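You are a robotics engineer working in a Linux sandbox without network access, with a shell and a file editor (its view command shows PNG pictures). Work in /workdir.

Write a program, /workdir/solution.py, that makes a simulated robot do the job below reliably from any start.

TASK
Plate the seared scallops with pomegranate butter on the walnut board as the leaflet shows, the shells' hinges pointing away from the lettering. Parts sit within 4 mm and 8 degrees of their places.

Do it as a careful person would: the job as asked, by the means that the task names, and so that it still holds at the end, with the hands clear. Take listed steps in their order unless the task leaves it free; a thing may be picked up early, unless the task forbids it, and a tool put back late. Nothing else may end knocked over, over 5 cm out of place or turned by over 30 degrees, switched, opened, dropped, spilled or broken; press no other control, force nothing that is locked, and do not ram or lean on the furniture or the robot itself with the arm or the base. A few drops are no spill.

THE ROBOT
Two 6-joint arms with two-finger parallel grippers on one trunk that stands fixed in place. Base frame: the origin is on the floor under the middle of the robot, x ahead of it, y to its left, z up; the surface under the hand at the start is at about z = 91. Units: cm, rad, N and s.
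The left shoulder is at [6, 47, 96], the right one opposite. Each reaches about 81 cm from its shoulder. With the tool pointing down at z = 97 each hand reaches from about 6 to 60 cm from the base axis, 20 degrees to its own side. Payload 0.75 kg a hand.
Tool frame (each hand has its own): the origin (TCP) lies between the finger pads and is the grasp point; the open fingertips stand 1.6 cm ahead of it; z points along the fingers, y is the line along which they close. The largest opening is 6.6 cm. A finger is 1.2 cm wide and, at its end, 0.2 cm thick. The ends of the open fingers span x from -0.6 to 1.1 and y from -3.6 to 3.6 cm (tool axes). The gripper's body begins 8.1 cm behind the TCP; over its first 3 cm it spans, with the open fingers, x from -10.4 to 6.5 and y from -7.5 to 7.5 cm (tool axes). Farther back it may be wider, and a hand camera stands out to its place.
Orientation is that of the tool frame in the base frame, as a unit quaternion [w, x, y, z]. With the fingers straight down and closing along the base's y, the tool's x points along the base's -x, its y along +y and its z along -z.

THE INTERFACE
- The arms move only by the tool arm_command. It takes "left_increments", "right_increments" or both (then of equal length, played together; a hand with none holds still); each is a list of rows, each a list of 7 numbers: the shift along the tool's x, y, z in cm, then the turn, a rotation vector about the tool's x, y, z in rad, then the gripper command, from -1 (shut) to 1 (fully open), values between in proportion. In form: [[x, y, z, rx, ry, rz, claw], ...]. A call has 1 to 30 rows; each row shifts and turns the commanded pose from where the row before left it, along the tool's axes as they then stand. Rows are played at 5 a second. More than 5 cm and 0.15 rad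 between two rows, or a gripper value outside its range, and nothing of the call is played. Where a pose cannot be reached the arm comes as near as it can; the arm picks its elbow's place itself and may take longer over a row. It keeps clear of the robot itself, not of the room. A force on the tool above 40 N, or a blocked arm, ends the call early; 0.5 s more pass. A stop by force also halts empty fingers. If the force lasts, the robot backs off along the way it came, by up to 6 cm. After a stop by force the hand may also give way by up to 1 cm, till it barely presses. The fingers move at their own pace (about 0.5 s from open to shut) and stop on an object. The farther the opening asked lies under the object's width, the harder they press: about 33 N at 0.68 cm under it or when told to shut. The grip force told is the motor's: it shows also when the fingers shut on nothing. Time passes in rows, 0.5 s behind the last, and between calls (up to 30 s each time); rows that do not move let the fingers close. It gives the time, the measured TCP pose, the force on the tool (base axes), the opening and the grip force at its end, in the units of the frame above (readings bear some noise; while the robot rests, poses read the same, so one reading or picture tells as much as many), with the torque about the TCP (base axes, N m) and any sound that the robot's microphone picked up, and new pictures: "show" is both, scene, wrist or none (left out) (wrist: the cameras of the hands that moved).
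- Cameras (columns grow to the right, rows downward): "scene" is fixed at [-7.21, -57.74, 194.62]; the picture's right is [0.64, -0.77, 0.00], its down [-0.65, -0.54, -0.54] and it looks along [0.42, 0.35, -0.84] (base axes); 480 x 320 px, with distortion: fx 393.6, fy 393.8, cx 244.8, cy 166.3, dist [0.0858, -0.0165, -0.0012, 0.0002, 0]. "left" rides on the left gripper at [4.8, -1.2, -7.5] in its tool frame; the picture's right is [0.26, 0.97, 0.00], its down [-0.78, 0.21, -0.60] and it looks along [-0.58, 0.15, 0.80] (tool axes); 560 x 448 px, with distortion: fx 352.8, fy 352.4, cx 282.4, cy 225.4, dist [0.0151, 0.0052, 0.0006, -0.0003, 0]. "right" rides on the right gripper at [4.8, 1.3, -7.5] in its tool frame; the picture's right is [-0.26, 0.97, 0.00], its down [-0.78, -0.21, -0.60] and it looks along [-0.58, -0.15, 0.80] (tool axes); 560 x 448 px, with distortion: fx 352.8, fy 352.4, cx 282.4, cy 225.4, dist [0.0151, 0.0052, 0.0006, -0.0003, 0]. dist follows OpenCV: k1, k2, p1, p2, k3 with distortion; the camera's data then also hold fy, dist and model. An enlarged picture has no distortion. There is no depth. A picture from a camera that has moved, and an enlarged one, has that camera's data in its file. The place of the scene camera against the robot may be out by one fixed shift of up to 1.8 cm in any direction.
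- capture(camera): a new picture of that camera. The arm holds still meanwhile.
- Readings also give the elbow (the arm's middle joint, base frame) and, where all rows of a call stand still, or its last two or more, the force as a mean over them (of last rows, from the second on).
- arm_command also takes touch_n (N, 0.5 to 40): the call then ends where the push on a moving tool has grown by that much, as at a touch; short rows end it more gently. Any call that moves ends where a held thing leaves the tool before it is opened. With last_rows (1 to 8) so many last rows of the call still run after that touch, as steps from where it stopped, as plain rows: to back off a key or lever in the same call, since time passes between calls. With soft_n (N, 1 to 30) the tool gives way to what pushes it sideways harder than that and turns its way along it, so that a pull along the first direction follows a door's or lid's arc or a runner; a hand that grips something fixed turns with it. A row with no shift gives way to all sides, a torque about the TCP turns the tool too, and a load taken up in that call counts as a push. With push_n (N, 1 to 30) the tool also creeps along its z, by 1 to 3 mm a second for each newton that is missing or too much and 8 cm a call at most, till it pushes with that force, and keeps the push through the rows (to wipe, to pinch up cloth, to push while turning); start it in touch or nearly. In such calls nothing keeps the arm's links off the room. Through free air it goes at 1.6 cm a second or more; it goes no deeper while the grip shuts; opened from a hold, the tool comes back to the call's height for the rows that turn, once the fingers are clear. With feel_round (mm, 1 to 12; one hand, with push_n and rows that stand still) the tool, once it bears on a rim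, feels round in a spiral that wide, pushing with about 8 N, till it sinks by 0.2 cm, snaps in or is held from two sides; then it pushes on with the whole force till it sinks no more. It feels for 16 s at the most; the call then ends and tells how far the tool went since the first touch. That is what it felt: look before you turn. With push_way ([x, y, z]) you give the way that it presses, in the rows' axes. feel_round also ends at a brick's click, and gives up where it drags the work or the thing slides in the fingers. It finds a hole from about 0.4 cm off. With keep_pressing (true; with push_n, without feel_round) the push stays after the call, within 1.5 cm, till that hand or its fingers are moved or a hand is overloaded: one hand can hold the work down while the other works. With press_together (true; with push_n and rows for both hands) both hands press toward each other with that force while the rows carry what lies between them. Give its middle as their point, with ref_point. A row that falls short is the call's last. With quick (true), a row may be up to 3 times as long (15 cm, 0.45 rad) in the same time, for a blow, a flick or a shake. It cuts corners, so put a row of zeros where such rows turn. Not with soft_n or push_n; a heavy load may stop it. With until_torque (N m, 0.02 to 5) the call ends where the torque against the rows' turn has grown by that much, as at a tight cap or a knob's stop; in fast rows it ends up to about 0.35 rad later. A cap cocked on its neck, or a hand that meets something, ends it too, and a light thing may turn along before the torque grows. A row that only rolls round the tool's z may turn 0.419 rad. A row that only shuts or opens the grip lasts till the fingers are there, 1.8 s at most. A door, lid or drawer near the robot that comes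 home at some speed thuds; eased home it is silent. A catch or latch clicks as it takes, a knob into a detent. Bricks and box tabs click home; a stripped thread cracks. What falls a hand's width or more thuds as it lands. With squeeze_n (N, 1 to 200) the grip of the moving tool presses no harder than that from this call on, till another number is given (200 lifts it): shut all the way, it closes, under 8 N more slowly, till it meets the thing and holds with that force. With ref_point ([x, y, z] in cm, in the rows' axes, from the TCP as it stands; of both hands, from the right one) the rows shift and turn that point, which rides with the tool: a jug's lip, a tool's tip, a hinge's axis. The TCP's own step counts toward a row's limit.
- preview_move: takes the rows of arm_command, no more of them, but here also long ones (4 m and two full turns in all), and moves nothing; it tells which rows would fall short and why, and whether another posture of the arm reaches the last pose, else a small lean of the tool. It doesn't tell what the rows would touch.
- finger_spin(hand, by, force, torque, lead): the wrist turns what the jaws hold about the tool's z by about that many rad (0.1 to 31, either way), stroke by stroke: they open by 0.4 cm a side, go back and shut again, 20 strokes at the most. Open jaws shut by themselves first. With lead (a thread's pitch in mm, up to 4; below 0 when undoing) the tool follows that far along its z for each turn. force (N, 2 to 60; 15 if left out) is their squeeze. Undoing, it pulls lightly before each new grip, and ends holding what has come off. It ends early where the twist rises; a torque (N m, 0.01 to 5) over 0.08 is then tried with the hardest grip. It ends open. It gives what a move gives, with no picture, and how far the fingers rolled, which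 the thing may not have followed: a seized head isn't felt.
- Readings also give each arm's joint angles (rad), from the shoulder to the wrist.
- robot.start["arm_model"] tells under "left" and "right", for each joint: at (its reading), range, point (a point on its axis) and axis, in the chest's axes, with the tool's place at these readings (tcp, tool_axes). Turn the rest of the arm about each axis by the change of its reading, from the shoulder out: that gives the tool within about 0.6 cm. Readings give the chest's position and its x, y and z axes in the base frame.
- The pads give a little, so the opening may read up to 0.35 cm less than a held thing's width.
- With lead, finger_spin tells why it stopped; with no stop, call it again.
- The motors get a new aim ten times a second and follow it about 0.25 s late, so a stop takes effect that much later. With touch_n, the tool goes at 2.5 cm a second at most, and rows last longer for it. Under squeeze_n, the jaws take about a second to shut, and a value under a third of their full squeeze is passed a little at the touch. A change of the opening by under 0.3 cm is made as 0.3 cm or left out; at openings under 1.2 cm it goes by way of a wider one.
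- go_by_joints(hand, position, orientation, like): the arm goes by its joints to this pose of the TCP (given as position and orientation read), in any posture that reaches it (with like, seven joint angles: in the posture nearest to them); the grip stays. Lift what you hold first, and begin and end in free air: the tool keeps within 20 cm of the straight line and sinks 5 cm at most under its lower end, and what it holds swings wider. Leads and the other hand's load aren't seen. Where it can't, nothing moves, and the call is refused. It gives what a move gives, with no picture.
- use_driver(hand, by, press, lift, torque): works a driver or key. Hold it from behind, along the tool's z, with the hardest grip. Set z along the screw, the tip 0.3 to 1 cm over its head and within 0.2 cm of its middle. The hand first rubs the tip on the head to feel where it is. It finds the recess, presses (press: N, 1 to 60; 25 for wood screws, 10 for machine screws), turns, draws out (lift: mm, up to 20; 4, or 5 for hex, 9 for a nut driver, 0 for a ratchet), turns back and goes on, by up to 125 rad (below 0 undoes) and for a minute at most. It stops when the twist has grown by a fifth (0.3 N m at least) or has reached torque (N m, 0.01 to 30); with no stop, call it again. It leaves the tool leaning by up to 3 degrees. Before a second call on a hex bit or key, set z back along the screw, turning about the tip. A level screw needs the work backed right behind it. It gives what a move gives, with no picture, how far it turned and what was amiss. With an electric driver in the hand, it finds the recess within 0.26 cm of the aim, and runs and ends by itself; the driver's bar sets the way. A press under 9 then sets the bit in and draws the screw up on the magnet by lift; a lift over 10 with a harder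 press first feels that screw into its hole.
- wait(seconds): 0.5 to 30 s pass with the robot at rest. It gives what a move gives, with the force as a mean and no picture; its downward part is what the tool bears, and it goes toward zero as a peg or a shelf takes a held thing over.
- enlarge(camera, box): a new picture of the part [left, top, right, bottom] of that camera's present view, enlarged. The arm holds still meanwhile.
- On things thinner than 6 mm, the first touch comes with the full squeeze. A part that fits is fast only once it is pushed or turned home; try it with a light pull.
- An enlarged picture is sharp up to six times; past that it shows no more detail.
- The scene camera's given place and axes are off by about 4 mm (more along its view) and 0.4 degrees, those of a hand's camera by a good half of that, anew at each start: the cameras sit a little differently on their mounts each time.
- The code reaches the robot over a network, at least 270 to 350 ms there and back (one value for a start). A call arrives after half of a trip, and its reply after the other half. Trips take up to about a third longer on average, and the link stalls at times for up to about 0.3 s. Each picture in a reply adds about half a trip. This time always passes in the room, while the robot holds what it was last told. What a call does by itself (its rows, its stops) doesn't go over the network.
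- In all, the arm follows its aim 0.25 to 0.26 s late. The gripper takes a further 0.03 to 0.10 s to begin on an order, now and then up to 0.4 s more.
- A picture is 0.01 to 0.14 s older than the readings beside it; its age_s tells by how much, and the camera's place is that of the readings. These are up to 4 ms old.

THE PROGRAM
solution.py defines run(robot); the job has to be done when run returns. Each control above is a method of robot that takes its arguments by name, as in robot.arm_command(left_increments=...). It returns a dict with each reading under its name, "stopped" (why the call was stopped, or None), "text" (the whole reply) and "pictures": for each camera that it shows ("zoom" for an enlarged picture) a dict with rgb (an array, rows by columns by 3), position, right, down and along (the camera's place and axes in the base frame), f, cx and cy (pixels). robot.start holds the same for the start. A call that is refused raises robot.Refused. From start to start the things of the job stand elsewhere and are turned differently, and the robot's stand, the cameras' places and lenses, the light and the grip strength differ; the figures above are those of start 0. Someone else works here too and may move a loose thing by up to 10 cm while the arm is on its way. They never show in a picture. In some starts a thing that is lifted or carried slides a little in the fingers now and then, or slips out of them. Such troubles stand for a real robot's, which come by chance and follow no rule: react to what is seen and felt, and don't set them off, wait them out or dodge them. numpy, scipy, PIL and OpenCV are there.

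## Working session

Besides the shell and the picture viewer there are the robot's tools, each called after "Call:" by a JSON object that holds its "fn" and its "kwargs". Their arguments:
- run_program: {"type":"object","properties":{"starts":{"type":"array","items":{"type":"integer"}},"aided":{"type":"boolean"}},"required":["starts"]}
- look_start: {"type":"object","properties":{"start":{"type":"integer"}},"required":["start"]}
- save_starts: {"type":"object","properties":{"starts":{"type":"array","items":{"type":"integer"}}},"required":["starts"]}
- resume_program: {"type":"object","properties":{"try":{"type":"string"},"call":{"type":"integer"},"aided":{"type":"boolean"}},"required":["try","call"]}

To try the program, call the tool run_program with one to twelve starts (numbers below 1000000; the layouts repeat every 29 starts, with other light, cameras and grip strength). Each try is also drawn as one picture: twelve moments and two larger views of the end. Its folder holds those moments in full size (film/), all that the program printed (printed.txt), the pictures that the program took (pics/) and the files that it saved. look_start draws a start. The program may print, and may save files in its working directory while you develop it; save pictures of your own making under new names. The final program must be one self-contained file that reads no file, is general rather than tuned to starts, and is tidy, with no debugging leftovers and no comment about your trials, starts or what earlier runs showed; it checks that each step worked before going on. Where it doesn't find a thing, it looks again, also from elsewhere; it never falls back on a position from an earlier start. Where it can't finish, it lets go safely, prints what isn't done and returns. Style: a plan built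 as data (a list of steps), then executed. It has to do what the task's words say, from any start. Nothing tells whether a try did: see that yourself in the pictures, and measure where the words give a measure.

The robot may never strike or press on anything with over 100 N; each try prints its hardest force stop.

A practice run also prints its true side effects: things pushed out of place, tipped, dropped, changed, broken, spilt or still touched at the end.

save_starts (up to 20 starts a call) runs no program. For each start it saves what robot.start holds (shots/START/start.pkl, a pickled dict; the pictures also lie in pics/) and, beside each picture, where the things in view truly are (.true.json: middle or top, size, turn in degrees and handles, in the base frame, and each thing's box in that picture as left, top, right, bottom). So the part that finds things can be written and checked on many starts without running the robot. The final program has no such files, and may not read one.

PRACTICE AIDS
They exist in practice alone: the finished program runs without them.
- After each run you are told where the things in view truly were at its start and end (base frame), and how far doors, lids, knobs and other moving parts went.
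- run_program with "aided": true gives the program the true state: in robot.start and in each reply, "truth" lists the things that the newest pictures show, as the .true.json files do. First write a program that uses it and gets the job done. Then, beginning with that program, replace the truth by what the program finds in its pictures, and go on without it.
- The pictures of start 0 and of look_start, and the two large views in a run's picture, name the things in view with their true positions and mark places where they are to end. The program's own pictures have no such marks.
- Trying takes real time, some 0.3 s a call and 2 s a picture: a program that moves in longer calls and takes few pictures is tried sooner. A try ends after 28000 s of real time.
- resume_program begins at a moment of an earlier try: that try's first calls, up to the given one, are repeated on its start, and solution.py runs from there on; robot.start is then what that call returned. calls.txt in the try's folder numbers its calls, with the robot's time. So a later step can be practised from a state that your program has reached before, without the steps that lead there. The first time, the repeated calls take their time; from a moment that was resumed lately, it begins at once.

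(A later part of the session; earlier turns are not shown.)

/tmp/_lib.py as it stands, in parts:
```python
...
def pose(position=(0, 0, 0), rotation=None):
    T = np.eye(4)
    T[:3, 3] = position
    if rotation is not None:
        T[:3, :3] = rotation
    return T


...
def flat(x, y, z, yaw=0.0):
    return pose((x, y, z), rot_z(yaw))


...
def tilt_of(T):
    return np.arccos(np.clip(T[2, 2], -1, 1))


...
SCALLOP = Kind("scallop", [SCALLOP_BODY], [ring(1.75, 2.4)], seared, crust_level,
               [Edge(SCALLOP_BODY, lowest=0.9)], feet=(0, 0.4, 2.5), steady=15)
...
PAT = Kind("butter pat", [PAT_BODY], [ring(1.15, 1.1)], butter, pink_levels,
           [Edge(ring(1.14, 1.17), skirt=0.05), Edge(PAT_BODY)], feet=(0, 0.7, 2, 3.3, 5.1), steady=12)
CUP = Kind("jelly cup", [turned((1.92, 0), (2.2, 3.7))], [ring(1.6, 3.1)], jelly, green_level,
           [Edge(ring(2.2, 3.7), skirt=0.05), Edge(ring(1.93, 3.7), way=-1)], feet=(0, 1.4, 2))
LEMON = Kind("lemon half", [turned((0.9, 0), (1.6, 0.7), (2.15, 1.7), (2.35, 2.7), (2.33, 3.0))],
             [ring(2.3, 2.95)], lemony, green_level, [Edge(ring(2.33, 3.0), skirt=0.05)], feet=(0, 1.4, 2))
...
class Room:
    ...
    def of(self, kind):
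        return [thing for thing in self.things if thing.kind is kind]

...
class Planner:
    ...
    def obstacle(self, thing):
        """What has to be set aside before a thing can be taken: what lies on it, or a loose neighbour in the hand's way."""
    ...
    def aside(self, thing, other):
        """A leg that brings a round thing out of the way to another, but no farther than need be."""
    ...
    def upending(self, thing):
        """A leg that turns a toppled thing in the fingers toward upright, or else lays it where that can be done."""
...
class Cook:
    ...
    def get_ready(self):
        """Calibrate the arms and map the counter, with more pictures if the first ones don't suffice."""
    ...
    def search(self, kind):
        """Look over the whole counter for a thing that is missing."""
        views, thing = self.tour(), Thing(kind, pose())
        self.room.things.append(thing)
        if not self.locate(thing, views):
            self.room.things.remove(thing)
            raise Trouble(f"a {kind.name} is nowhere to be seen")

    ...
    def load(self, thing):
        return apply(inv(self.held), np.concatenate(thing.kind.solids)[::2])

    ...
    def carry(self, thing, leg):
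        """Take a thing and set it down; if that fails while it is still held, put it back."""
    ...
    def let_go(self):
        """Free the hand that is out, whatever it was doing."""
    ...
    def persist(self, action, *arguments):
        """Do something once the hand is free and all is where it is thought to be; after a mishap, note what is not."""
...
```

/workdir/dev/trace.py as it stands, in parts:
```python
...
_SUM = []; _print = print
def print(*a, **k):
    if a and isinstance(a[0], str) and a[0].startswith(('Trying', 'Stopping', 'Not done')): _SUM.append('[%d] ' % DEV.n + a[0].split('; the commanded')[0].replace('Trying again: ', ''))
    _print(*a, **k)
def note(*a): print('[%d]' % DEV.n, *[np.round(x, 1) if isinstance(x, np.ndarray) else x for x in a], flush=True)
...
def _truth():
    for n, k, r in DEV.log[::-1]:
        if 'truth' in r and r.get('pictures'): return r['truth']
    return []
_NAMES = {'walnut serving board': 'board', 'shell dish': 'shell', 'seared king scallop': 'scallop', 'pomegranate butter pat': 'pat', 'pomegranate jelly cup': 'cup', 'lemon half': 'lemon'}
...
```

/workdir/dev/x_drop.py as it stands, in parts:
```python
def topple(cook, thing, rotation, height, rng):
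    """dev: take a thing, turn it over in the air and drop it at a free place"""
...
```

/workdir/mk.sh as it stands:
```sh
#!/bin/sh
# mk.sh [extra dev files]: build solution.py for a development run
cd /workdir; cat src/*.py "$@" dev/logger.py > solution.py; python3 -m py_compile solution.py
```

```bash
cd /workdir; cat > dev/x_up.py <<'EOF'


def run(robot):
    cook = Cook(robot); cook.get_ready(); rng = np.random.default_rng(int(robot.start['left_position'][0] * 100))
    todo = [cook.room.of(k)[i] for k, i in ((LEMON, 0), (CUP, 0), (SCALLOP, 0), (PAT, 0))]
    def true_near(thing):
        name = thing.kind.upright.name
        T = [t for t in _truth() if _NAMES.get(t['name'], '-') in name.split()]
        t = min(T, key=lambda t: np.linalg.norm(np.array(t['centre']) - thing.pose[:3, 3]), default=None)
        return t and 'true %s tilt %s' % (t['centre'], t.get('tilt'))
    for thing in todo:
        try:
            p = topple(cook, thing, rng.uniform(70, 100), rng.uniform(0.5, 2), rng)
        except Trouble as e:
            print('Trying again', e); cook.let_go(); continue
        if p is None: _SUM.append('%s not toppled' % thing.kind.name); continue
        thing.pose = flat(*p); cook.room.things.append(thing); cook.unsure = [thing]
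        for i in range(5):
            cook.persist(lambda: None)
            _SUM.append('[%d] %s at %s %s' % (DEV.n, thing.kind.name, thing.pose[:3, 3].round(1), true_near(thing))); note(_SUM[-1])
            if thing not in cook.room.things or not (thing.kind.fall or cook.unsure): break
            if cook.unsure: continue
            def right():
                if obstacle := cook.planner.obstacle(thing): cook.carry(obstacle, cook.planner.aside(obstacle, thing))
                else:
                    leg = cook.planner.upending(thing); _SUM.append('   leg lean %.0f' % np.degrees(tilt_of(leg.goal @ thing.kind.fall.frame)))
                    cook.carry(thing, leg)
            cook.persist(right)
    print(' ' * 3000, *_SUM, sep='\n')
EOF
./mk.sh dev/trace.py dev/x_drop.py dev/x_up.py; ls runs | tail -8
```

```text
023_start47
023_start48
023_start50
023_start51
024_start13
024_start19
024_start3
024_start8
```

Call:
{"fn": "run_program", "kwargs": {"starts": [0,3,7,12], "aided": true}}

```text
start 0: the program ran to its end; ended at 139 s after 51 calls; force stops 0; side effects: none; picture: runs/025_start0/film.png
truly, at the start (base frame, cm): walnut serving board middle [48.7, 5.3, 92.0], turned -87.0 degrees; shell dish middle [51.9, 35.9, 92.2], turned -80.0 degrees; seared king scallop middle [33.7, 20.2, 92.7], turned -87.0 degrees; pomegranate butter pat middle [33.2, -14.0, 92.0], turned -77.0 degrees; shell dish middle [36.7, 37.3, 92.2], turned -83.0 degrees; seared king scallop middle [34.0, 13.0, 92.7], turned -17.0 degrees; pomegranate butter pat middle [32.0, -7.6, 91.6], turned -159.0 degrees; shell dish middle [50.6, 55.4, 92.2], turned 99.0 degrees; seared king scallop middle [34.4, 5.9, 92.7], turned 53.0 degrees; pomegranate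 butter pat middle [44.4, -23.2, 91.6], turned -120.0 degrees; pomegranate jelly cup middle [50.3, -22.0, 92.8], turned -106.0 degrees; lemon half middle [35.2, -22.1, 92.5], turned -179.0 degrees; steel resting tray middle [34.0, 13.0, 91.4], turned -87.0 degrees; butter slate middle [36.6, -9.0, 91.3], turned -85.0 degrees; leaflet middle [43.5, -49.9, 104.3], turned -89.0 degrees; measuring jug middle [67.5, -26.0, 98.2], turned 20.0 degrees
truly, at the end (base frame, cm): walnut serving board middle [48.7, 5.3, 92.0], turned -87.0 degrees; shell dish middle [51.9, 35.9, 92.2], turned -80.0 degrees; seared king scallop middle [33.7, 20.2, 92.7], turned -87.0 degrees; pomegranate butter pat middle [33.2, -14.0, 92.0], turned -77.0 degrees; shell dish middle [36.7, 37.3, 92.2], turned -83.0 degrees; seared king scallop middle [34.0, 13.0, 92.7], turned -17.0 degrees; pomegranate butter pat middle [32.0, -7.6, 91.6], turned -159.0 degrees; shell dish middle [50.6, 55.4, 92.2], turned 99.0 degrees; seared king scallop middle [34.4, 5.9, 92.7], turned 53.0 degrees; pomegranate butter pat middle [44.4, -23.2, 91.6], turned -120.0 degrees; pomegranate jelly cup middle [50.3, -22.0, 92.8], turned -106.0 degrees; lemon half middle [35.2, -22.1, 92.5], turned -179.0 degrees; leaflet middle [43.5, -49.9, 104.3], turned -89.0 degrees; butter slate middle [36.6, -9.0, 91.3], turned -85.0 degrees
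truly, parts that move: pepper mill head turns from 0 (shut) to 360 (open) degrees: -0 at the start, -0 to -0 on the way, -0 at the end; salt mill head turns from 0 (shut) to 360 (open) degrees: 0 at the start, 0 to 0 on the way, 0 at the end
                                                                                                                                                                                                                                                                                                                                                                                                                                                                                                                                                                                                                                                                                                                                                                                                                                                                                                                                                                                                                                                                                                                                                                                                                                                                                                                                                                                                                                                                                                                                                                                                                                                                                                                                                                                                                                                                                                                                                                                                                                                                                                                                                                                                                                             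                                                                                                                                                                                                                                          
lemon half not toppled
jelly cup not toppled
scallop not toppled
butter pat not toppled
real s 112 calls 51

start 3: the program ran to its end; ended at 826 s after 277 calls; force stops 0; side effects: none; picture: runs/025_start3/film.png
truly, at the start (base frame, cm): walnut serving board middle [48.0, 6.9, 92.0], turned -90.0 degrees; shell dish middle [46.7, 36.2, 92.2], turned -100.0 degrees; seared king scallop middle [33.0, 20.2, 92.7], turned -86.0 degrees; pomegranate butter pat middle [36.4, -11.1, 92.3], turned -165.0 degrees; shell dish middle [32.2, 31.9, 92.2], turned 15.0 degrees; seared king scallop middle [33.6, 13.1, 92.7], turned -16.0 degrees; pomegranate butter pat middle [29.2, -10.1, 91.6], turned 161.0 degrees; shell dish middle [39.9, 48.9, 92.2], turned 56.0 degrees; seared king scallop middle [34.1, 5.9, 92.7], turned 54.0 degrees; pomegranate butter pat middle [51.8, -25.9, 91.6], turned 92.0 degrees; pomegranate jelly cup middle [48.9, -17.1, 92.8], turned 144.0 degrees; lemon half middle [41.5, -21.6, 92.5], turned -85.0 degrees; steel resting tray middle [33.6, 13.1, 91.4], turned -86.0 degrees; butter slate middle [35.5, -9.3, 91.3], turned -90.0 degrees; leaflet middle [45.4, -50.0, 104.3], turned -90.0 degrees; measuring jug middle [67.5, -26.0, 98.2], turned 20.0 degrees
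truly, at the end (base frame, cm): walnut serving board middle [48.0, 6.9, 92.0], turned -90.0 degrees; shell dish middle [46.7, 36.2, 92.2], turned -100.0 degrees; seared king scallop middle [34.5, 43.7, 92.3], turned -159.0 degrees; pomegranate butter pat middle [45.1, 56.2, 91.6], turned 105.0 degrees; shell dish middle [32.2, 31.9, 92.2], turned 15.0 degrees; seared king scallop middle [33.6, 13.1, 92.7], turned -16.0 degrees; pomegranate butter pat middle [29.2, -10.1, 91.6], turned 161.0 degrees; shell dish middle [39.9, 48.9, 92.2], turned 56.0 degrees; seared king scallop middle [34.1, 5.9, 92.7], turned 54.0 degrees; pomegranate butter pat middle [51.8, -25.9, 91.6], turned 92.0 degrees; pomegranate jelly cup middle [43.7, -19.4, 92.8], turned 66.0 degrees; lemon half middle [35.0, -23.8, 92.5], turned 24.0 degrees; leaflet middle [45.4, -50.0, 104.3], turned -90.0 degrees; pepper mill middle [78.9, 37.8, 97.9], turned -90.0 degrees; pepper mill head middle [78.9, 37.8, 107.5], turned to -0.0 degrees (shut 0.0, open 360.0); butter slate middle [35.5, -9.3, 91.3], turned -90.0 degrees
truly, parts that move: pepper mill head turns from 0 (shut) to 360 (open) degrees: -0 at the start, -0 to -0 on the way, -0 at the end; salt mill head turns from 0 (shut) to 360 (open) degrees: 0 at the start, 0 to 0 on the way, 0 at the end
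                                                                                                                                                                                                                                                                                                                                                                                                                                                                                                                                                                                                                                                                                                                                                                                                                                                                                                                                                                                                                                                                                                                                                                                                                                                                                                                                                                                                                                                                                                                                                                                                                                                                                                                                                                                                                                                                                                                                                                                               
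[81] toppled lemon half at [ 34.4 -24.   91. ] true [34.7, -23.5, 92.8] tilt 53
   leg lean 0
[114] lemon half at [ 35.3 -24.   91. ] true [35.0, -23.8, 92.5] tilt 0
[148] toppled jelly cup at [ 42.  -21.2  91. ] true [41.9, -21.0, 93.1] tilt 86
   leg lean 14
[186] jelly cup at [ 44.1 -19.6  91. ] true [43.7, -19.4, 92.8] tilt 0
[216] scallop at [35.1 43.6 91. ] true [34.5, 43.7, 92.3] tilt 0
[244] toppled butter pat at [33.8 52.2 91. ] true [33.2, 52.3, 92.2] tilt 90
   leg lean 33
[277] butter pat at [45.7 56.  91. ] true [45.1, 56.2, 91.6] tilt 180
real s 382 calls 277

start 7: the program ran to its end; ended at 621 s after 216 calls; force stops 0; side effects: none; picture: runs/025_start7/film.png
truly, at the start (base frame, cm): walnut serving board middle [44.0, 10.9, 92.0], turned -89.0 degrees; shell dish middle [45.8, 36.0, 92.2], turned -77.0 degrees; seared king scallop middle [30.7, 26.6, 92.7], turned -86.0 degrees; pomegranate butter pat middle [29.0, 3.7, 92.3], turned -169.0 degrees; shell dish middle [34.5, 37.0, 92.2], turned -84.0 degrees; seared king scallop middle [31.3, 19.4, 92.7], turned -16.0 degrees; pomegranate butter pat middle [25.0, -10.1, 91.6], turned 175.0 degrees; shell dish middle [35.0, 51.6, 92.2], turned -132.0 degrees; seared king scallop middle [31.8, 12.2, 92.7], turned 54.0 degrees; pomegranate butter pat middle [48.0, -19.6, 91.6], turned 15.0 degrees; pomegranate jelly cup middle [40.1, -12.0, 92.8], turned -90.0 degrees; lemon half middle [28.6, -18.3, 92.5], turned -31.0 degrees; butter slate middle [30.5, -4.3, 91.3], turned -90.0 degrees; steel resting tray middle [31.3, 19.4, 91.4], turned -86.0 degrees; leaflet middle [36.3, -44.8, 104.3], turned -91.0 degrees; measuring jug middle [62.5, -21.0, 98.2], turned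 20.0 degrees
truly, at the end (base frame, cm): walnut serving board middle [44.0, 10.9, 92.0], turned -89.0 degrees; shell dish middle [45.8, 36.0, 92.2], turned -77.0 degrees; seared king scallop middle [30.7, 26.6, 92.7], turned -86.0 degrees; pomegranate butter pat middle [29.0, 3.7, 92.3], turned -169.0 degrees; shell dish middle [34.5, 37.0, 92.2], turned -84.0 degrees; seared king scallop middle [37.1, -16.0, 92.3], turned 168.0 degrees; pomegranate butter pat middle [25.0, -10.1, 91.6], turned 175.0 degrees; shell dish middle [32.3, 60.3, 92.2], turned -124.0 degrees; seared king scallop middle [31.8, 12.2, 92.7], turned 54.0 degrees; pomegranate butter pat middle [48.0, -19.6, 91.6], turned 15.0 degrees; pomegranate jelly cup middle [45.2, 46.5, 92.8], turned -180.0 degrees; lemon half middle [41.5, 57.8, 92.5], turned -24.0 degrees; butter slate middle [30.5, -4.3, 91.3], turned -90.0 degrees; measuring jug middle [62.5, -21.0, 98.2], turned 20.0 degrees; leaflet middle [36.3, -44.8, 104.3], turned -91.0 degrees; pomegranate middle [60.0, -34.5, 95.4], turned -90.0 degrees
truly, parts that move: salt mill head turns from 0 (shut) to 360 (open) degrees: 0 at the start, 0 to 0 on the way, 0 at the end; pepper mill head turns from 0 (shut) to 360 (open) degrees: -0 at the start, -0 to -0 on the way, -0 at the end; steel roll-top box lid turns from 0 (shut) to 78 (open) degrees: -0 at the start, -0 to -0 on the way, -0 at the end
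                                                                                                                                                                                                                                                                                                                                                                                                                                                                                                                                                                                                                                                                                                                                                                                                                                                                                                                                                                                                                                                                                                                                                                                                                                                                                                                                                                                                                                                                                                                                                                                                                                                                                                                                                                                                                                                                                                                                                                                                                                                                                                                                                    
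[80] toppled lemon half at [43.4 43.5 91. ] true [43.3, 42.5, 92.8] tilt 53
   leg lean 7
[114] lemon half at [41.1 58.2 91. ] true [41.5, 57.8, 92.5] tilt 0
[142] jelly cup at [44.9 46.9 91. ] true [45.2, 46.5, 92.8] tilt 0
[177] toppled scallop at [ 37.7 -16.5  91. ] true [37.8, -16.9, 92.9] tilt 90
   leg lean 10
[216] scallop at [ 37.1 -15.6  91. ] true [37.1, -16.0, 92.3] tilt 0
butter pat not toppled
real s 302 calls 216

start 12: the program ran to its end; ended at 494 s after 175 calls; force stops 0; side effects: none; picture: runs/025_start12/film.png
truly, at the start (base frame, cm): walnut serving board middle [54.2, 11.5, 92.0], turned -94.0 degrees; shell dish middle [55.2, 39.0, 92.2], turned -89.0 degrees; seared king scallop middle [39.8, 26.6, 92.7], turned -92.0 degrees; pomegranate butter pat middle [42.3, -6.2, 92.3], turned 54.0 degrees; shell dish middle [40.6, 37.2, 92.2], turned -105.0 degrees; seared king scallop middle [39.5, 19.4, 92.7], turned -22.0 degrees; pomegranate butter pat middle [35.9, 4.9, 91.6], turned 131.0 degrees; shell dish middle [51.5, 54.5, 92.2], turned -73.0 degrees; seared king scallop middle [39.2, 12.2, 92.7], turned 48.0 degrees; pomegranate butter pat middle [50.2, -18.7, 91.6], turned 65.0 degrees; pomegranate jelly cup middle [38.2, -18.4, 92.8], turned 20.0 degrees; lemon half middle [56.5, -13.0, 92.5], turned -12.0 degrees; steel resting tray middle [39.5, 19.4, 91.4], turned -92.0 degrees; butter slate middle [39.8, -4.6, 91.3], turned -88.0 degrees; leaflet middle [49.7, -45.4, 104.3], turned -93.0 degrees
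truly, at the end (base frame, cm): walnut serving board middle [54.2, 11.5, 92.0], turned -94.0 degrees; shell dish middle [55.2, 39.0, 92.2], turned -89.0 degrees; seared king scallop middle [49.3, 46.2, 92.3], turned -66.0 degrees; pomegranate butter pat middle [37.3, 46.1, 91.6], turned -45.0 degrees; shell dish middle [40.6, 37.2, 92.2], turned -105.0 degrees; seared king scallop middle [39.5, 19.4, 92.7], turned -22.0 degrees; shell dish middle [51.5, 54.5, 92.2], turned -73.0 degrees; seared king scallop middle [39.2, 12.2, 92.7], turned 48.0 degrees; pomegranate butter pat middle [50.2, -18.7, 91.6], turned 65.0 degrees; pomegranate jelly cup middle [38.2, -18.4, 92.8], turned 20.0 degrees; lemon half middle [56.5, -13.0, 92.5], turned -12.0 degrees; steel resting tray middle [39.5, 19.4, 91.4], turned -92.0 degrees; leaflet middle [49.7, -45.4, 104.3], turned -93.0 degrees
truly, parts that move: salt mill head turns from 0 (shut) to 360 (open) degrees: 0 at the start, 0 to 0 on the way, 0 at the end; pepper mill head turns from 0 (shut) to 360 (open) degrees: -0 at the start, -0 to -0 on the way, -0 at the end
                                                                                                                                                                                                                                                                                                                                                                                                                                                                                                                                                                                                                                                                                                                                                                                                                                                                                                                                                                                                                                                                                                                                                                                                                                                                                                              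                                                                                                                                                                                                                                                                                                                                                                                                                                                                                                                                                                                                                                                                                                                                                                                                                                                                                        
lemon half not toppled
jelly cup not toppled
[77] toppled scallop at [49.4 44.6 91. ] true [49.0, 44.6, 92.9] tilt 90
   leg lean 26
[109] scallop at [49.7 46.1 91. ] true [49.3, 46.2, 92.3] tilt 0
[138] toppled butter pat at [36.4 46.1 91. ] true [35.9, 46.1, 92.2] tilt 90
   leg lean 30
[175] butter pat at [37.7 46.  91. ] true [37.3, 46.1, 91.6] tilt 180
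real s 265 calls 175
```

```bash
cd /workdir; grep -n "toppled butter\|butter pat at" runs/025_start3/printed.txt | tail -40 | cut -c1-170; ls runs/025_start3/pics | tail -22 | tr '\n' ' '
```

```text
267:    fit222 measure_anew toppled butter pat at [45.7  55.97 90.54] d [0.2 0.4 0. ] r [ 0.  -0.   2.3] tilt 0.0 share 0.52 n 113 like 1.00
268:    fit223 measure_anew toppled butter pat at [45.69 56.   90.48] d [ 0.9 -2.  -8.7] r [2.7 0.  5.4] tilt 2.7 share 0.53 n 105 like 0.99
269:    fit224 measure_anew toppled butter pat at [45.71 55.99 90.48] d [ 0.1  0.8 -0. ] r [0.  0.  1.5] tilt 0.0 share 0.58 n 105 like 1.00
270:    fit225 measure_anew toppled butter pat at [45.69 56.03 90.5 ] d [ 0.9 -1.7 -8.5] r [ 3.4  1.7 -6.7] tilt 3.8 share 0.51 n 105 like 1.00
271:    fit226 measure_anew toppled butter pat at [45.71 56.04 90.5 ] d [-0.3  1.2 -0. ] r [ 0.  0. -5.] tilt 0.0 share 0.60 n 105 like 1.00
272:    fit227 measure_anew toppled butter pat at [45.62 56.12 90.73] d [ 0.2 -0.8 -6.2] r [0.7 1.2 5.4] tilt 1.3 share 0.47 n 105 like 0.99
273:    fit228 measure_anew toppled butter pat at [45.59 56.12 91.  ] d [-0.6  0.3 -0. ] r [-0. -0. -2.] tilt 0.0 share 0.41 n 105 like 0.99
274:    fit229 measure_anew toppled butter pat at [45.77 56.07 90.69] d [ 1.7 -1.3 -6.6] r [0.  0.6 0.1] tilt 0.6 share 0.45 n 105 like 0.99
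275:    fit230 measure_anew toppled butter pat at [45.82 56.1  90.69] d [ 0.3  0.3 -0. ] r [-0.   0.  -0.9] tilt 0.0 share 0.38 n 105 like 0.99
276:    fit231 measure_anew toppled butter pat at [45.65 56.01 90.61] d [ 0.5 -1.9 -7.4] r [-0.2  0.4 12.1] tilt 0.4 share 0.47 n 105 like 1.00
277:    fit232 measure_anew toppled butter pat at [45.65 56.03 90.61] d [-0.1  0.  -0. ] r [ 0.  -0.   2.8] tilt 0.0 share 0.49 n 113 like 1.00
278:    fit233 measure_anew toppled butter pat at [45.77 56.07 90.69] d [-0.3 -1.3 -6.6] r [-0.   0.6  0.2] tilt 0.6 share 0.43 n 105 like 0.99
279:    fit234 measure_anew toppled butter pat at [45.82 56.1  90.69] d [ 0.2  0.3 -0. ] r [-0.   0.  -0.9] tilt 0.0 share 0.38 n 105 like 0.99
280:    fit235 measure_anew toppled butter pat at [45.69 56.08 90.66] d [-1.1 -1.2 -6.9] r [ 0.1 -0.2  4.1] tilt 0.2 share 0.44 n 105 like 1.00
281:    fit236 measure_anew toppled butter pat at [45.65 56.04 90.66] d [-0.4 -0.3 -0. ] r [ 0.  -0.   5.1] tilt 0.0 share 0.45 n 113 like 1.00
282:    fit237 measure_anew toppled butter pat at [45.71 56.01 90.59] d [-0.9 -1.9 -7.6] r [ 1.9 -1.1  1.4] tilt 2.2 share 0.51 n 105 like 1.00
283:    fit238 measure_anew toppled butter pat at [45.69 55.98 90.59] d [ 0.1  0.3 -0. ] r [ 0.  -0.  -0.1] tilt 0.0 share 0.48 n 113 like 1.00
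284:    fit239 measure_anew toppled butter pat at [45.69 56.   90.47] d [-1.1 -2.  -8.8] r [3.4 0.  1. ] tilt 3.4 share 0.43 n 105 like 0.99
285:    fit240 measure_anew toppled butter pat at [45.7  55.96 90.46] d [ 0.1  0.6 -0. ] r [ 0.  -0.   0.9] tilt 0.0 share 0.51 n 105 like 0.99
286:    fit241 measure_anew toppled butter pat at [45.68 56.06 90.52] d [-1.2 -1.4 -8.3] r [ 3.2  1.7 -9.8] tilt 3.6 share 0.54 n 105 like 1.00
287:    fit242 measure_anew toppled butter pat at [45.7  56.05 90.52] d [-0.2  1.  -0. ] r [ 0.   0.  -3.7] tilt 0.0 share 0.62 n 105 like 1.00
288:    fit243 measure_anew toppled butter pat at [45.64 56.11 90.74] d [-1.6 -0.9 -6.1] r [0.4 0.7 4.5] tilt 0.8 share 0.42 n 105 like 0.99
289:    fit244 measure_anew toppled butter pat at [45.6  56.16 91.  ] d [-0.7  0.6 -0. ] r [-0.  -0.  -1.8] tilt 0.0 share 0.39 n 105 like 0.99
290:    fit245 measure_anew toppled butter pat at [45.77 56.07 90.69] d [-0.3 -1.3 -6.6] r [-0.   0.6  0.2] tilt 0.6 share 0.43 n 105 like 0.99
291:    fit246 measure_anew toppled butter pat at [45.82 56.1  90.69] d [ 0.2  0.3 -0. ] r [-0.   0.  -0.9] tilt 0.0 share 0.38 n 105 like 0.99
292:    fit247 measure_anew toppled butter pat at [45.69 56.08 90.66] d [-1.1 -1.2 -6.9] r [ 0.1 -0.2  4.1] tilt 0.2 share 0.44 n 105 like 1.00
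293:    fit248 measure_anew toppled butter pat at [45.65 56.04 90.66] d [-0.4 -0.3 -0. ] r [ 0.  -0.   5.1] tilt 0.0 share 0.45 n 113 like 1.00
294:    fit249 measure_anew toppled butter pat at [45.71 56.01 90.59] d [-0.9 -1.9 -7.6] r [ 1.9 -1.1  1.4] tilt 2.2 share 0.51 n 105 like 1.00
295:    fit250 measure_anew toppled butter pat at [45.69 55.98 90.59] d [ 0.1  0.3 -0. ] r [ 0.  -0.  -0.1] tilt 0.0 share 0.48 n 113 like 1.00
296:    fit251 measure_anew toppled butter pat at [45.69 56.   90.47] d [-1.1 -2.  -8.8] r [3.4 0.  1. ] tilt 3.4 share 0.43 n 105 like 0.99
297:    fit252 measure_anew toppled butter pat at [45.7  55.96 90.46] d [ 0.1  0.6 -0. ] r [ 0.  -0.   0.9] tilt 0.0 share 0.51 n 105 like 0.99
298:    fit253 measure_anew toppled butter pat at [45.68 56.06 90.52] d [-1.2 -1.4 -8.3] r [ 3.2  1.7 -9.8] tilt 3.6 share 0.54 n 105 like 1.00
299:    fit254 measure_anew toppled butter pat at [45.7  56.05 90.52] d [-0.2  1.  -0. ] r [ 0.   0.  -3.7] tilt 0.0 share 0.62 n 105 like 1.00
300:    fit255 measure_anew toppled butter pat at [45.64 56.11 90.74] d [-1.6 -0.9 -6.1] r [0.4 0.7 4.5] tilt 0.8 share 0.42 n 105 like 0.99
301:    fit256 measure_anew toppled butter pat at [45.6  56.16 91.  ] d [-0.7  0.6 -0. ] r [-0.  -0.  -1.8] tilt 0.0 share 0.39 n 105 like 0.99
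302:    fit257 measure_anew butter pat at [45.72 55.99 91.05] d [-0.8 -2.1 -3. ] r [-4.2 -0.8 -0. ] tilt 4.3 share 0.95 n 231 like 0.99
303:    fit258 measure_anew butter pat at [45.7  56.03 91.  ] d [-0.  -0.3  0. ] r [-0. -0.  0.] tilt 0.0 share 0.91 n 231 like 0.99
305:[277] [277] butter pat at [45.7 56.  91. ] true [45.1, 56.2, 91.6] tilt 180
314:[244] toppled butter pat at [33.8 52.2 91. ] true [33.2, 52.3, 92.2] tilt 90
316:[277] butter pat at [45.7 56.  91. ] true [45.1, 56.2, 91.6] tilt 180
281_left.json 281_left.png 283_left.json 283_left.png 286_left.json 286_left.png 292_left.json 292_left.png 301_left.json 301_left.png 310_left.json 310_left.png 312_left.json 312_left.png 314_left.json 314_left.png 316_left.json 316_left.png 319_left.json 319_left.png 321_left.json 321_left.png 
```

```bash
cd /workdir; python3 - <<'EOF'
import cv2,numpy as np,glob
f=sorted(glob.glob('runs/025_start3/pics/*_left.png'))[-3:]+sorted(glob.glob('runs/025_start12/pics/*_left.png'))[-3:]
ims=[cv2.imread(x) for x in f]
cv2.imwrite('view/pat_flip.png',np.vstack([np.hstack(ims[:3]),np.hstack(ims[3:])]))
EOF
ls view | head -50 | tr '\n' ' '
```

```text
a.png b.png fm_left.png fm_right.png pat_flip.png sc0.png sc1.png 
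```

View /workdir/view/pat_flip.png

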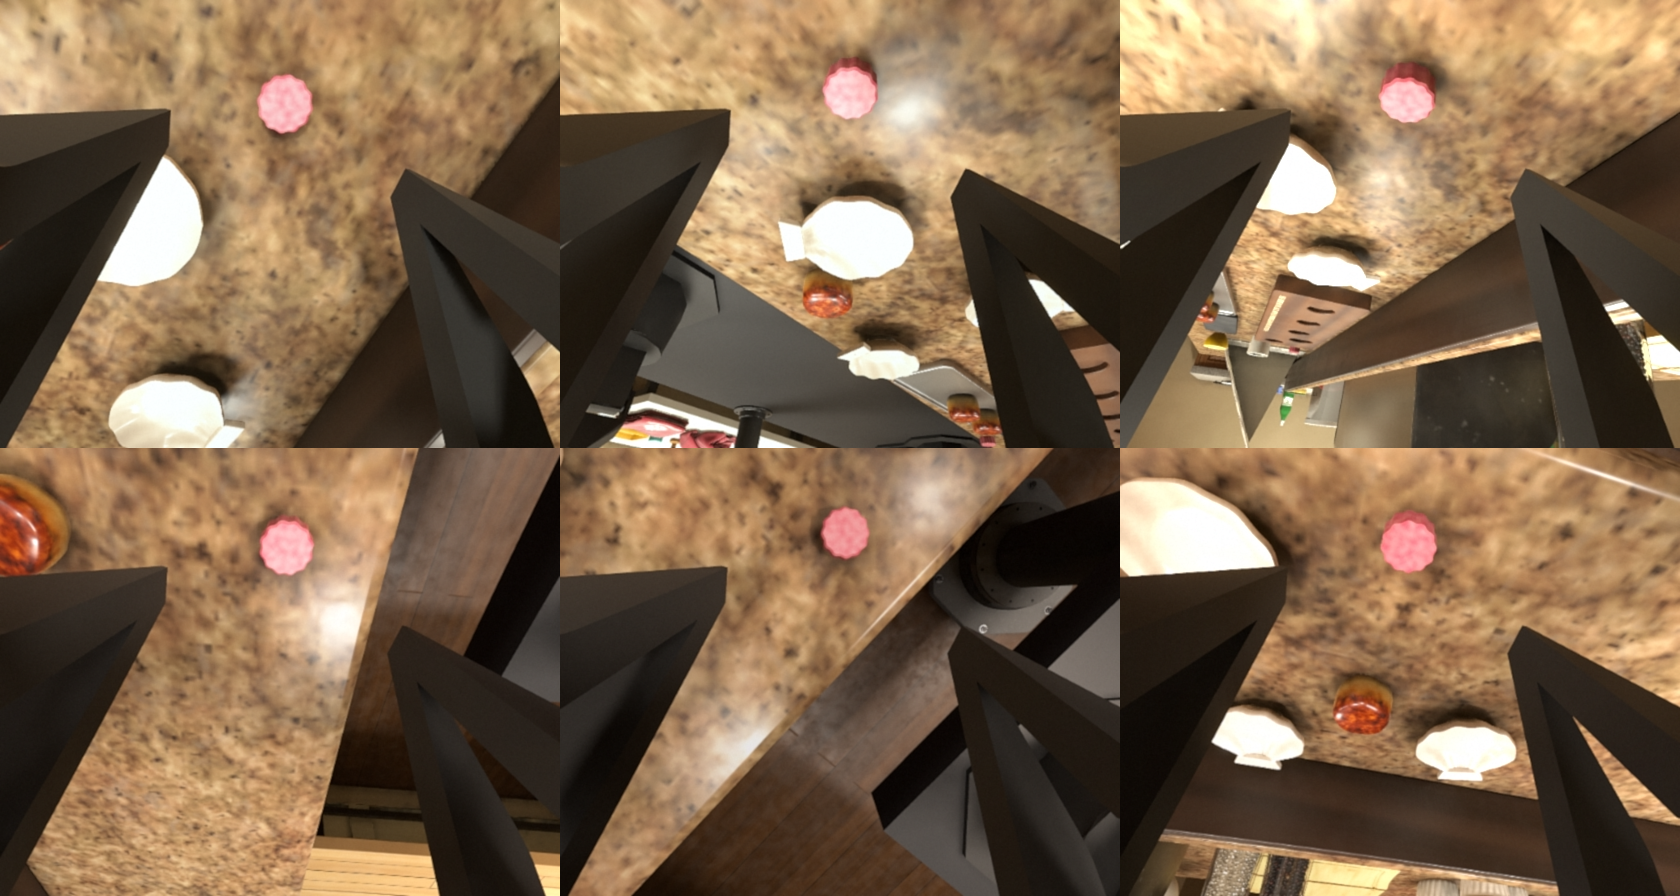

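```bash
cd /workdir; grep -n "reach_for\|aim butter\|fit.* butter pat" runs/023_start47/printed.txt | head -8 | cut -c1-150; python3 - <<'EOF'
import cv2,numpy as np,glob,re
L=[l for l in open('runs/023_start47/printed.txt') if re.search(r'fit\d+ inspect butter',l)][:3]
ims=[]
for l in L:
    n=int(re.search(r'fit(\d+)',l).group(1)); ims.append(cv2.imread(sorted(glob.glob('runs/023_start47/fits/%03d_*'%n))[0]))
cv2.imwrite('view/pat_up.png',np.hstack(ims))
EOF
```

```text
18:    fit16 survey butter pat at [26.81 -9.35 91.72] d [0.1 0.5 3.7] r [-0.7 -0.3  0. ] tilt 0.8 share 0.95 n 561 like -1.00
19:    fit17 survey butter pat at [26.81 -9.34 91.7 ] d [ 0.1 -0.   0. ] r [-0. -0.  0.] tilt 0.0 share 0.96 n 560 like -1.00
20:    fit18 survey butter pat at [24.13 10.36 91.02] d [ 1.3  3.6 -3.3] r [ 3.6 -0.5 -0. ] tilt 3.6 share 0.96 n 227 like -1.00
21:    fit19 survey butter pat at [24.12 10.33 91.  ] d [0.  0.3 0. ] r [0. 0. 0.] tilt 0.0 share 0.93 n 229 like -1.00
22:    fit20 survey butter pat at [ 31.81 -22.22  91.03] d [ 2.1 -2.2 -3.2] r [-1.9 -1.7  0. ] tilt 2.5 share 0.96 n 559 like -1.00
23:    fit21 survey butter pat at [ 31.8  -22.21  91.  ] d [ 0.1 -0.2  0. ] r [-0. -0.  0.] tilt 0.0 share 0.96 n 559 like -1.00
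164:    fit109 _confirm butter pat at [26.78 -9.37 91.7 ] d [-0.3 -0.3 -0. ] r [ 0. -0. -0.] tilt 0.1 share 0.73 n 77 like 0.98
167:    fit110 feel_for butter pat at [43.22 -9.49 98.  ] d [ 0.  -0.  -0.8] r [-0. -0. -0.] tilt 2.1 share 0.84 n 44 like 0.36Traceback (most recent call last):
  File "<stdin>", line 6, in <module>
    return _nx.concatenate(arrs, 1, dtype=dtype, casting=casting)
           ~~~~~~~~~~~~~~~^^^^^^^^^^^^^^^^^^^^^^^^^^^^^^^^^^^^^^^
ValueError: need at least one array to concatenate
```

View /workdir/view/pat_up.png

```text
The path /workdir/view/pat_up.png does not exist. Please provide a valid path.
```

```bash
cd /workdir; python3 - <<'EOF'
import cv2,numpy as np,glob,re,pickle
F=pickle.load(open('runs/023_start47/fits.pkl','rb')); L=pickle.load(open('runs/023_start47/log.pkl','rb'))
fs=[f for f in F if f['kind']=='butter pat' and len(f['views'])==2][::2][:3]
ims=[]
for f in fs:
    c,h=f['views'][0]; ims.append(cv2.imdecode(np.frombuffer(L[c][2]['pictures'][h]['png'],np.uint8),1)[...,::-1])
cv2.imwrite('view/pat_up.png',np.hstack(ims))
EOF
```

```text
(no output)
```

View /workdir/view/pat_up.png

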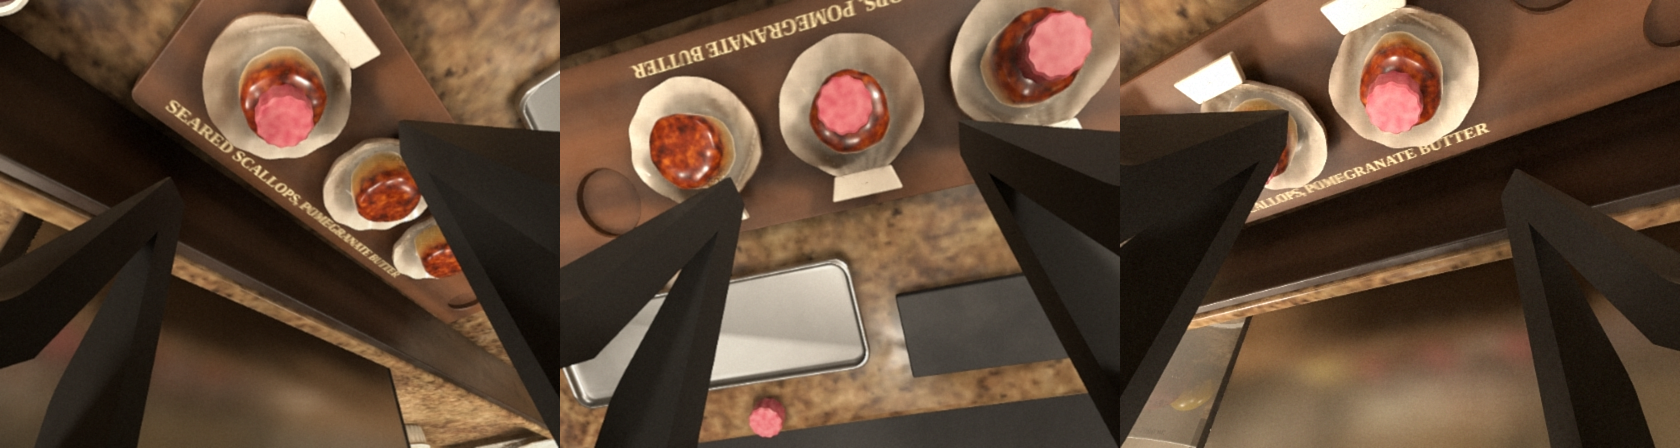

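```bash
cd /workdir; cp -r src bak/src_026; ./mk.sh dev/trace.py; df -h . | tail -1
```

```text
/dev/vda        252G  5.2G   77G   7% /
```

Call:
{"fn": "run_program", "kwargs": {"starts": [46,52,53,54,55,56,57,58,59]}}

```text
start 46: the program ran to its end; ended at 1247 s after 507 calls; force stops 0; side effects: none; picture: runs/026_start46/film.png
truly, at the start (base frame, cm): walnut serving board middle [54.0, 10.8, 92.0], turned -92.0 degrees; shell dish middle [55.6, 41.0, 92.2], turned -80.0 degrees; seared king scallop middle [40.5, 26.2, 92.7], turned -90.0 degrees; pomegranate butter pat middle [44.5, -6.1, 92.0], turned 21.0 degrees; shell dish middle [41.6, 36.5, 92.2], turned 170.0 degrees; seared king scallop middle [40.5, 19.0, 92.7], turned -20.0 degrees; pomegranate butter pat middle [36.1, 5.3, 91.6], turned -128.0 degrees; shell dish middle [53.6, 55.9, 92.2], turned -33.0 degrees; seared king scallop middle [40.5, 11.8, 92.7], turned 50.0 degrees; pomegranate butter pat middle [35.4, 0.6, 91.6], turned -32.0 degrees; pomegranate jelly cup middle [50.4, -15.5, 92.8], turned -64.0 degrees; lemon half middle [35.6, -23.3, 92.5], turned -25.0 degrees; steel resting tray middle [40.5, 19.0, 91.4], turned -90.0 degrees; butter slate middle [40.5, -4.3, 91.3], turned -90.0 degrees; leaflet middle [50.4, -44.4, 104.3], turned -90.0 degrees
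truly, at the end (base frame, cm): walnut serving board middle [54.0, 10.8, 92.0], turned -92.0 degrees; shell dish middle [55.4, 25.1, 93.6], turned -92.0 degrees; seared king scallop middle [55.0, 25.2, 94.8], turned -79.0 degrees; pomegranate butter pat middle [54.7, 7.7, 96.7], turned 17.0 degrees; shell dish middle [55.2, 16.4, 93.6], turned -93.0 degrees; seared king scallop middle [54.9, 16.3, 94.8], turned -31.0 degrees; pomegranate butter pat middle [54.7, 16.3, 96.7], turned -84.0 degrees; shell dish middle [54.7, 7.8, 93.6], turned -93.0 degrees; seared king scallop middle [54.6, 7.6, 94.8], turned 48.0 degrees; pomegranate butter pat middle [55.1, 25.2, 96.7], turned -52.0 degrees; pomegranate jelly cup middle [55.9, 0.2, 94.2], turned 7.0 degrees; lemon half middle [51.3, -4.8, 93.9], turned -18.0 degrees; leaflet middle [50.4, -44.4, 104.3], turned -90.0 degrees; steel resting tray middle [40.5, 19.0, 91.4], turned -90.0 degrees
truly, parts that move: salt mill head turns from 0 (shut) to 360 (open) degrees: 0 at the start, 0 to 0 on the way, 0 at the end; pepper mill head turns from 0 (shut) to 360 (open) degrees: -0 at the start, -0 to -0 on the way, -0 at the end
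                                                                                                                                                                                                                                                                                                                                                                                                                                                                                                                                                                                                                                                                                                                                                                                                                                                                                                                                                                                                                                                                                                                                                                                                                                                                                                                                                                                                                                                                                                                                                                                                                                                                                                                                                                                                                                                                                                                                                                                                                                                                                                                                                                                                                                                                                                                                                                                                                                                SUMMARY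 carries 13 last seen: jel 1.3 lem 1.1 but 1.1 sca 1.2 she 0.8/0 but 1.1 sca 1.0 she 1.0/-1 but 1.7 sca 1.4 she 1.4/-1

real s 656 calls 507

start 52: the program ran to its end; ended at 1159 s after 456 calls; force stops 0; side effects: none; picture: runs/026_start52/film.png
truly, at the start (base frame, cm): walnut serving board middle [50.1, 21.2, 92.0], turned -91.0 degrees; shell dish middle [49.1, 50.1, 92.2], turned -75.0 degrees; seared king scallop middle [35.5, 36.2, 92.7], turned -90.0 degrees; pomegranate butter pat middle [35.9, 16.1, 91.6], turned 5.0 degrees; shell dish middle [37.4, 47.2, 92.2], turned -110.0 degrees; seared king scallop middle [35.5, 29.0, 92.7], turned -20.0 degrees; pomegranate butter pat middle [38.9, 7.2, 92.0], turned 85.0 degrees; shell dish middle [41.9, 61.9, 92.2], turned -102.0 degrees; seared king scallop middle [35.5, 21.8, 92.7], turned 50.0 degrees; pomegranate butter pat middle [31.5, 0.8, 92.1], turned -46.0 degrees; pomegranate jelly cup middle [52.3, -4.9, 92.8], turned 157.0 degrees; lemon half middle [44.2, -4.2, 92.5], turned 58.0 degrees; leaflet middle [41.0, -35.1, 104.3], turned -89.0 degrees; steel resting tray middle [35.5, 29.0, 91.4], turned -90.0 degrees; butter slate middle [35.0, 5.7, 91.3], turned -90.0 degrees; utensil crock middle [70.0, -45.0, 99.0], turned -90.0 degrees
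truly, at the end (base frame, cm): walnut serving board middle [50.1, 21.2, 92.0], turned -91.0 degrees; shell dish middle [51.1, 26.7, 93.6], turned -91.0 degrees; seared king scallop middle [50.7, 18.0, 94.8], turned -73.0 degrees; pomegranate butter pat middle [51.0, 26.8, 96.7], turned 22.0 degrees; shell dish middle [51.3, 35.6, 93.6], turned -91.0 degrees; seared king scallop middle [50.9, 26.7, 94.8], turned 15.0 degrees; pomegranate butter pat middle [50.7, 18.1, 96.7], turned 102.0 degrees; shell dish middle [51.0, 18.1, 93.6], turned -91.0 degrees; seared king scallop middle [51.0, 35.6, 94.8], turned 93.0 degrees; pomegranate butter pat middle [50.8, 35.5, 96.7], turned 75.0 degrees; pomegranate jelly cup middle [52.1, 10.7, 94.2], turned -177.0 degrees; lemon half middle [47.6, 5.7, 93.9], turned 101.0 degrees; leaflet middle [41.0, -35.1, 104.3], turned -89.0 degrees; steel resting tray middle [35.5, 29.0, 91.4], turned -90.0 degrees
truly, parts that move: salt mill head turns from 0 (shut) to 360 (open) degrees: 0 at the start, 0 to 0 on the way, 0 at the end; pepper mill head turns from 0 (shut) to 360 (open) degrees: -0 at the start, -0 to -0 on the way, -0 at the end; steel roll-top box lid turns from 0 (shut) to 78 (open) degrees: -0 at the start, -0 to -0 on the way, -0 at the end
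                                                                                                                                                                                                                                                                                                                                                                                                                                                                                                                                                                                                                                                                                                                                                                                                                                                                                                                                                                                                                                                                                                                                                                                                                                                                                                                                                                                                                                                                                                                                                                                                                                                                                                                                                                                                                                                                                                                                                                                                                                                                                                                                                                                                                                                                                                                                                       SUMMARY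 carries 13 last seen: jel 1.2 lem 1.2 but 1.9 sca 1.0 she 0.7/-0 but 2.1 sca 0.8 she 0.4/1 but 0.6 sca 1.6 she 0.9/1
[241] the left arm was stopped: stopped in row 5 (left hand): the held thing left the tool
real s 659 calls 456

start 53: the program ran to its end; ended at 1274 s after 496 calls; force stops 0; side effects: none; picture: runs/026_start53/film.png
truly, at the start (base frame, cm): walnut serving board middle [54.7, 16.2, 92.0], turned -92.0 degrees; shell dish middle [55.7, 45.7, 92.2], turned -54.0 degrees; seared king scallop middle [39.2, 32.5, 92.7], turned -81.0 degrees; pomegranate butter pat middle [48.2, -6.2, 91.6], turned 101.0 degrees; shell dish middle [42.0, 49.3, 92.2], turned 56.0 degrees; seared king scallop middle [40.4, 25.4, 92.7], turned -11.0 degrees; pomegranate butter pat middle [36.8, -12.7, 91.6], turned 172.0 degrees; shell dish middle [42.1, 66.0, 92.2], turned 131.0 degrees; seared king scallop middle [41.6, 18.3, 92.7], turned 59.0 degrees; pomegranate butter pat middle [34.0, 3.4, 91.6], turned 149.0 degrees; pomegranate jelly cup middle [55.3, -9.9, 92.8], turned 120.0 degrees; lemon half middle [44.4, -12.7, 92.5], turned 127.0 degrees; butter slate middle [40.5, 0.7, 91.3], turned -90.0 degrees; steel resting tray middle [40.4, 25.4, 91.4], turned -81.0 degrees; leaflet middle [49.1, -39.9, 104.3], turned -95.0 degrees
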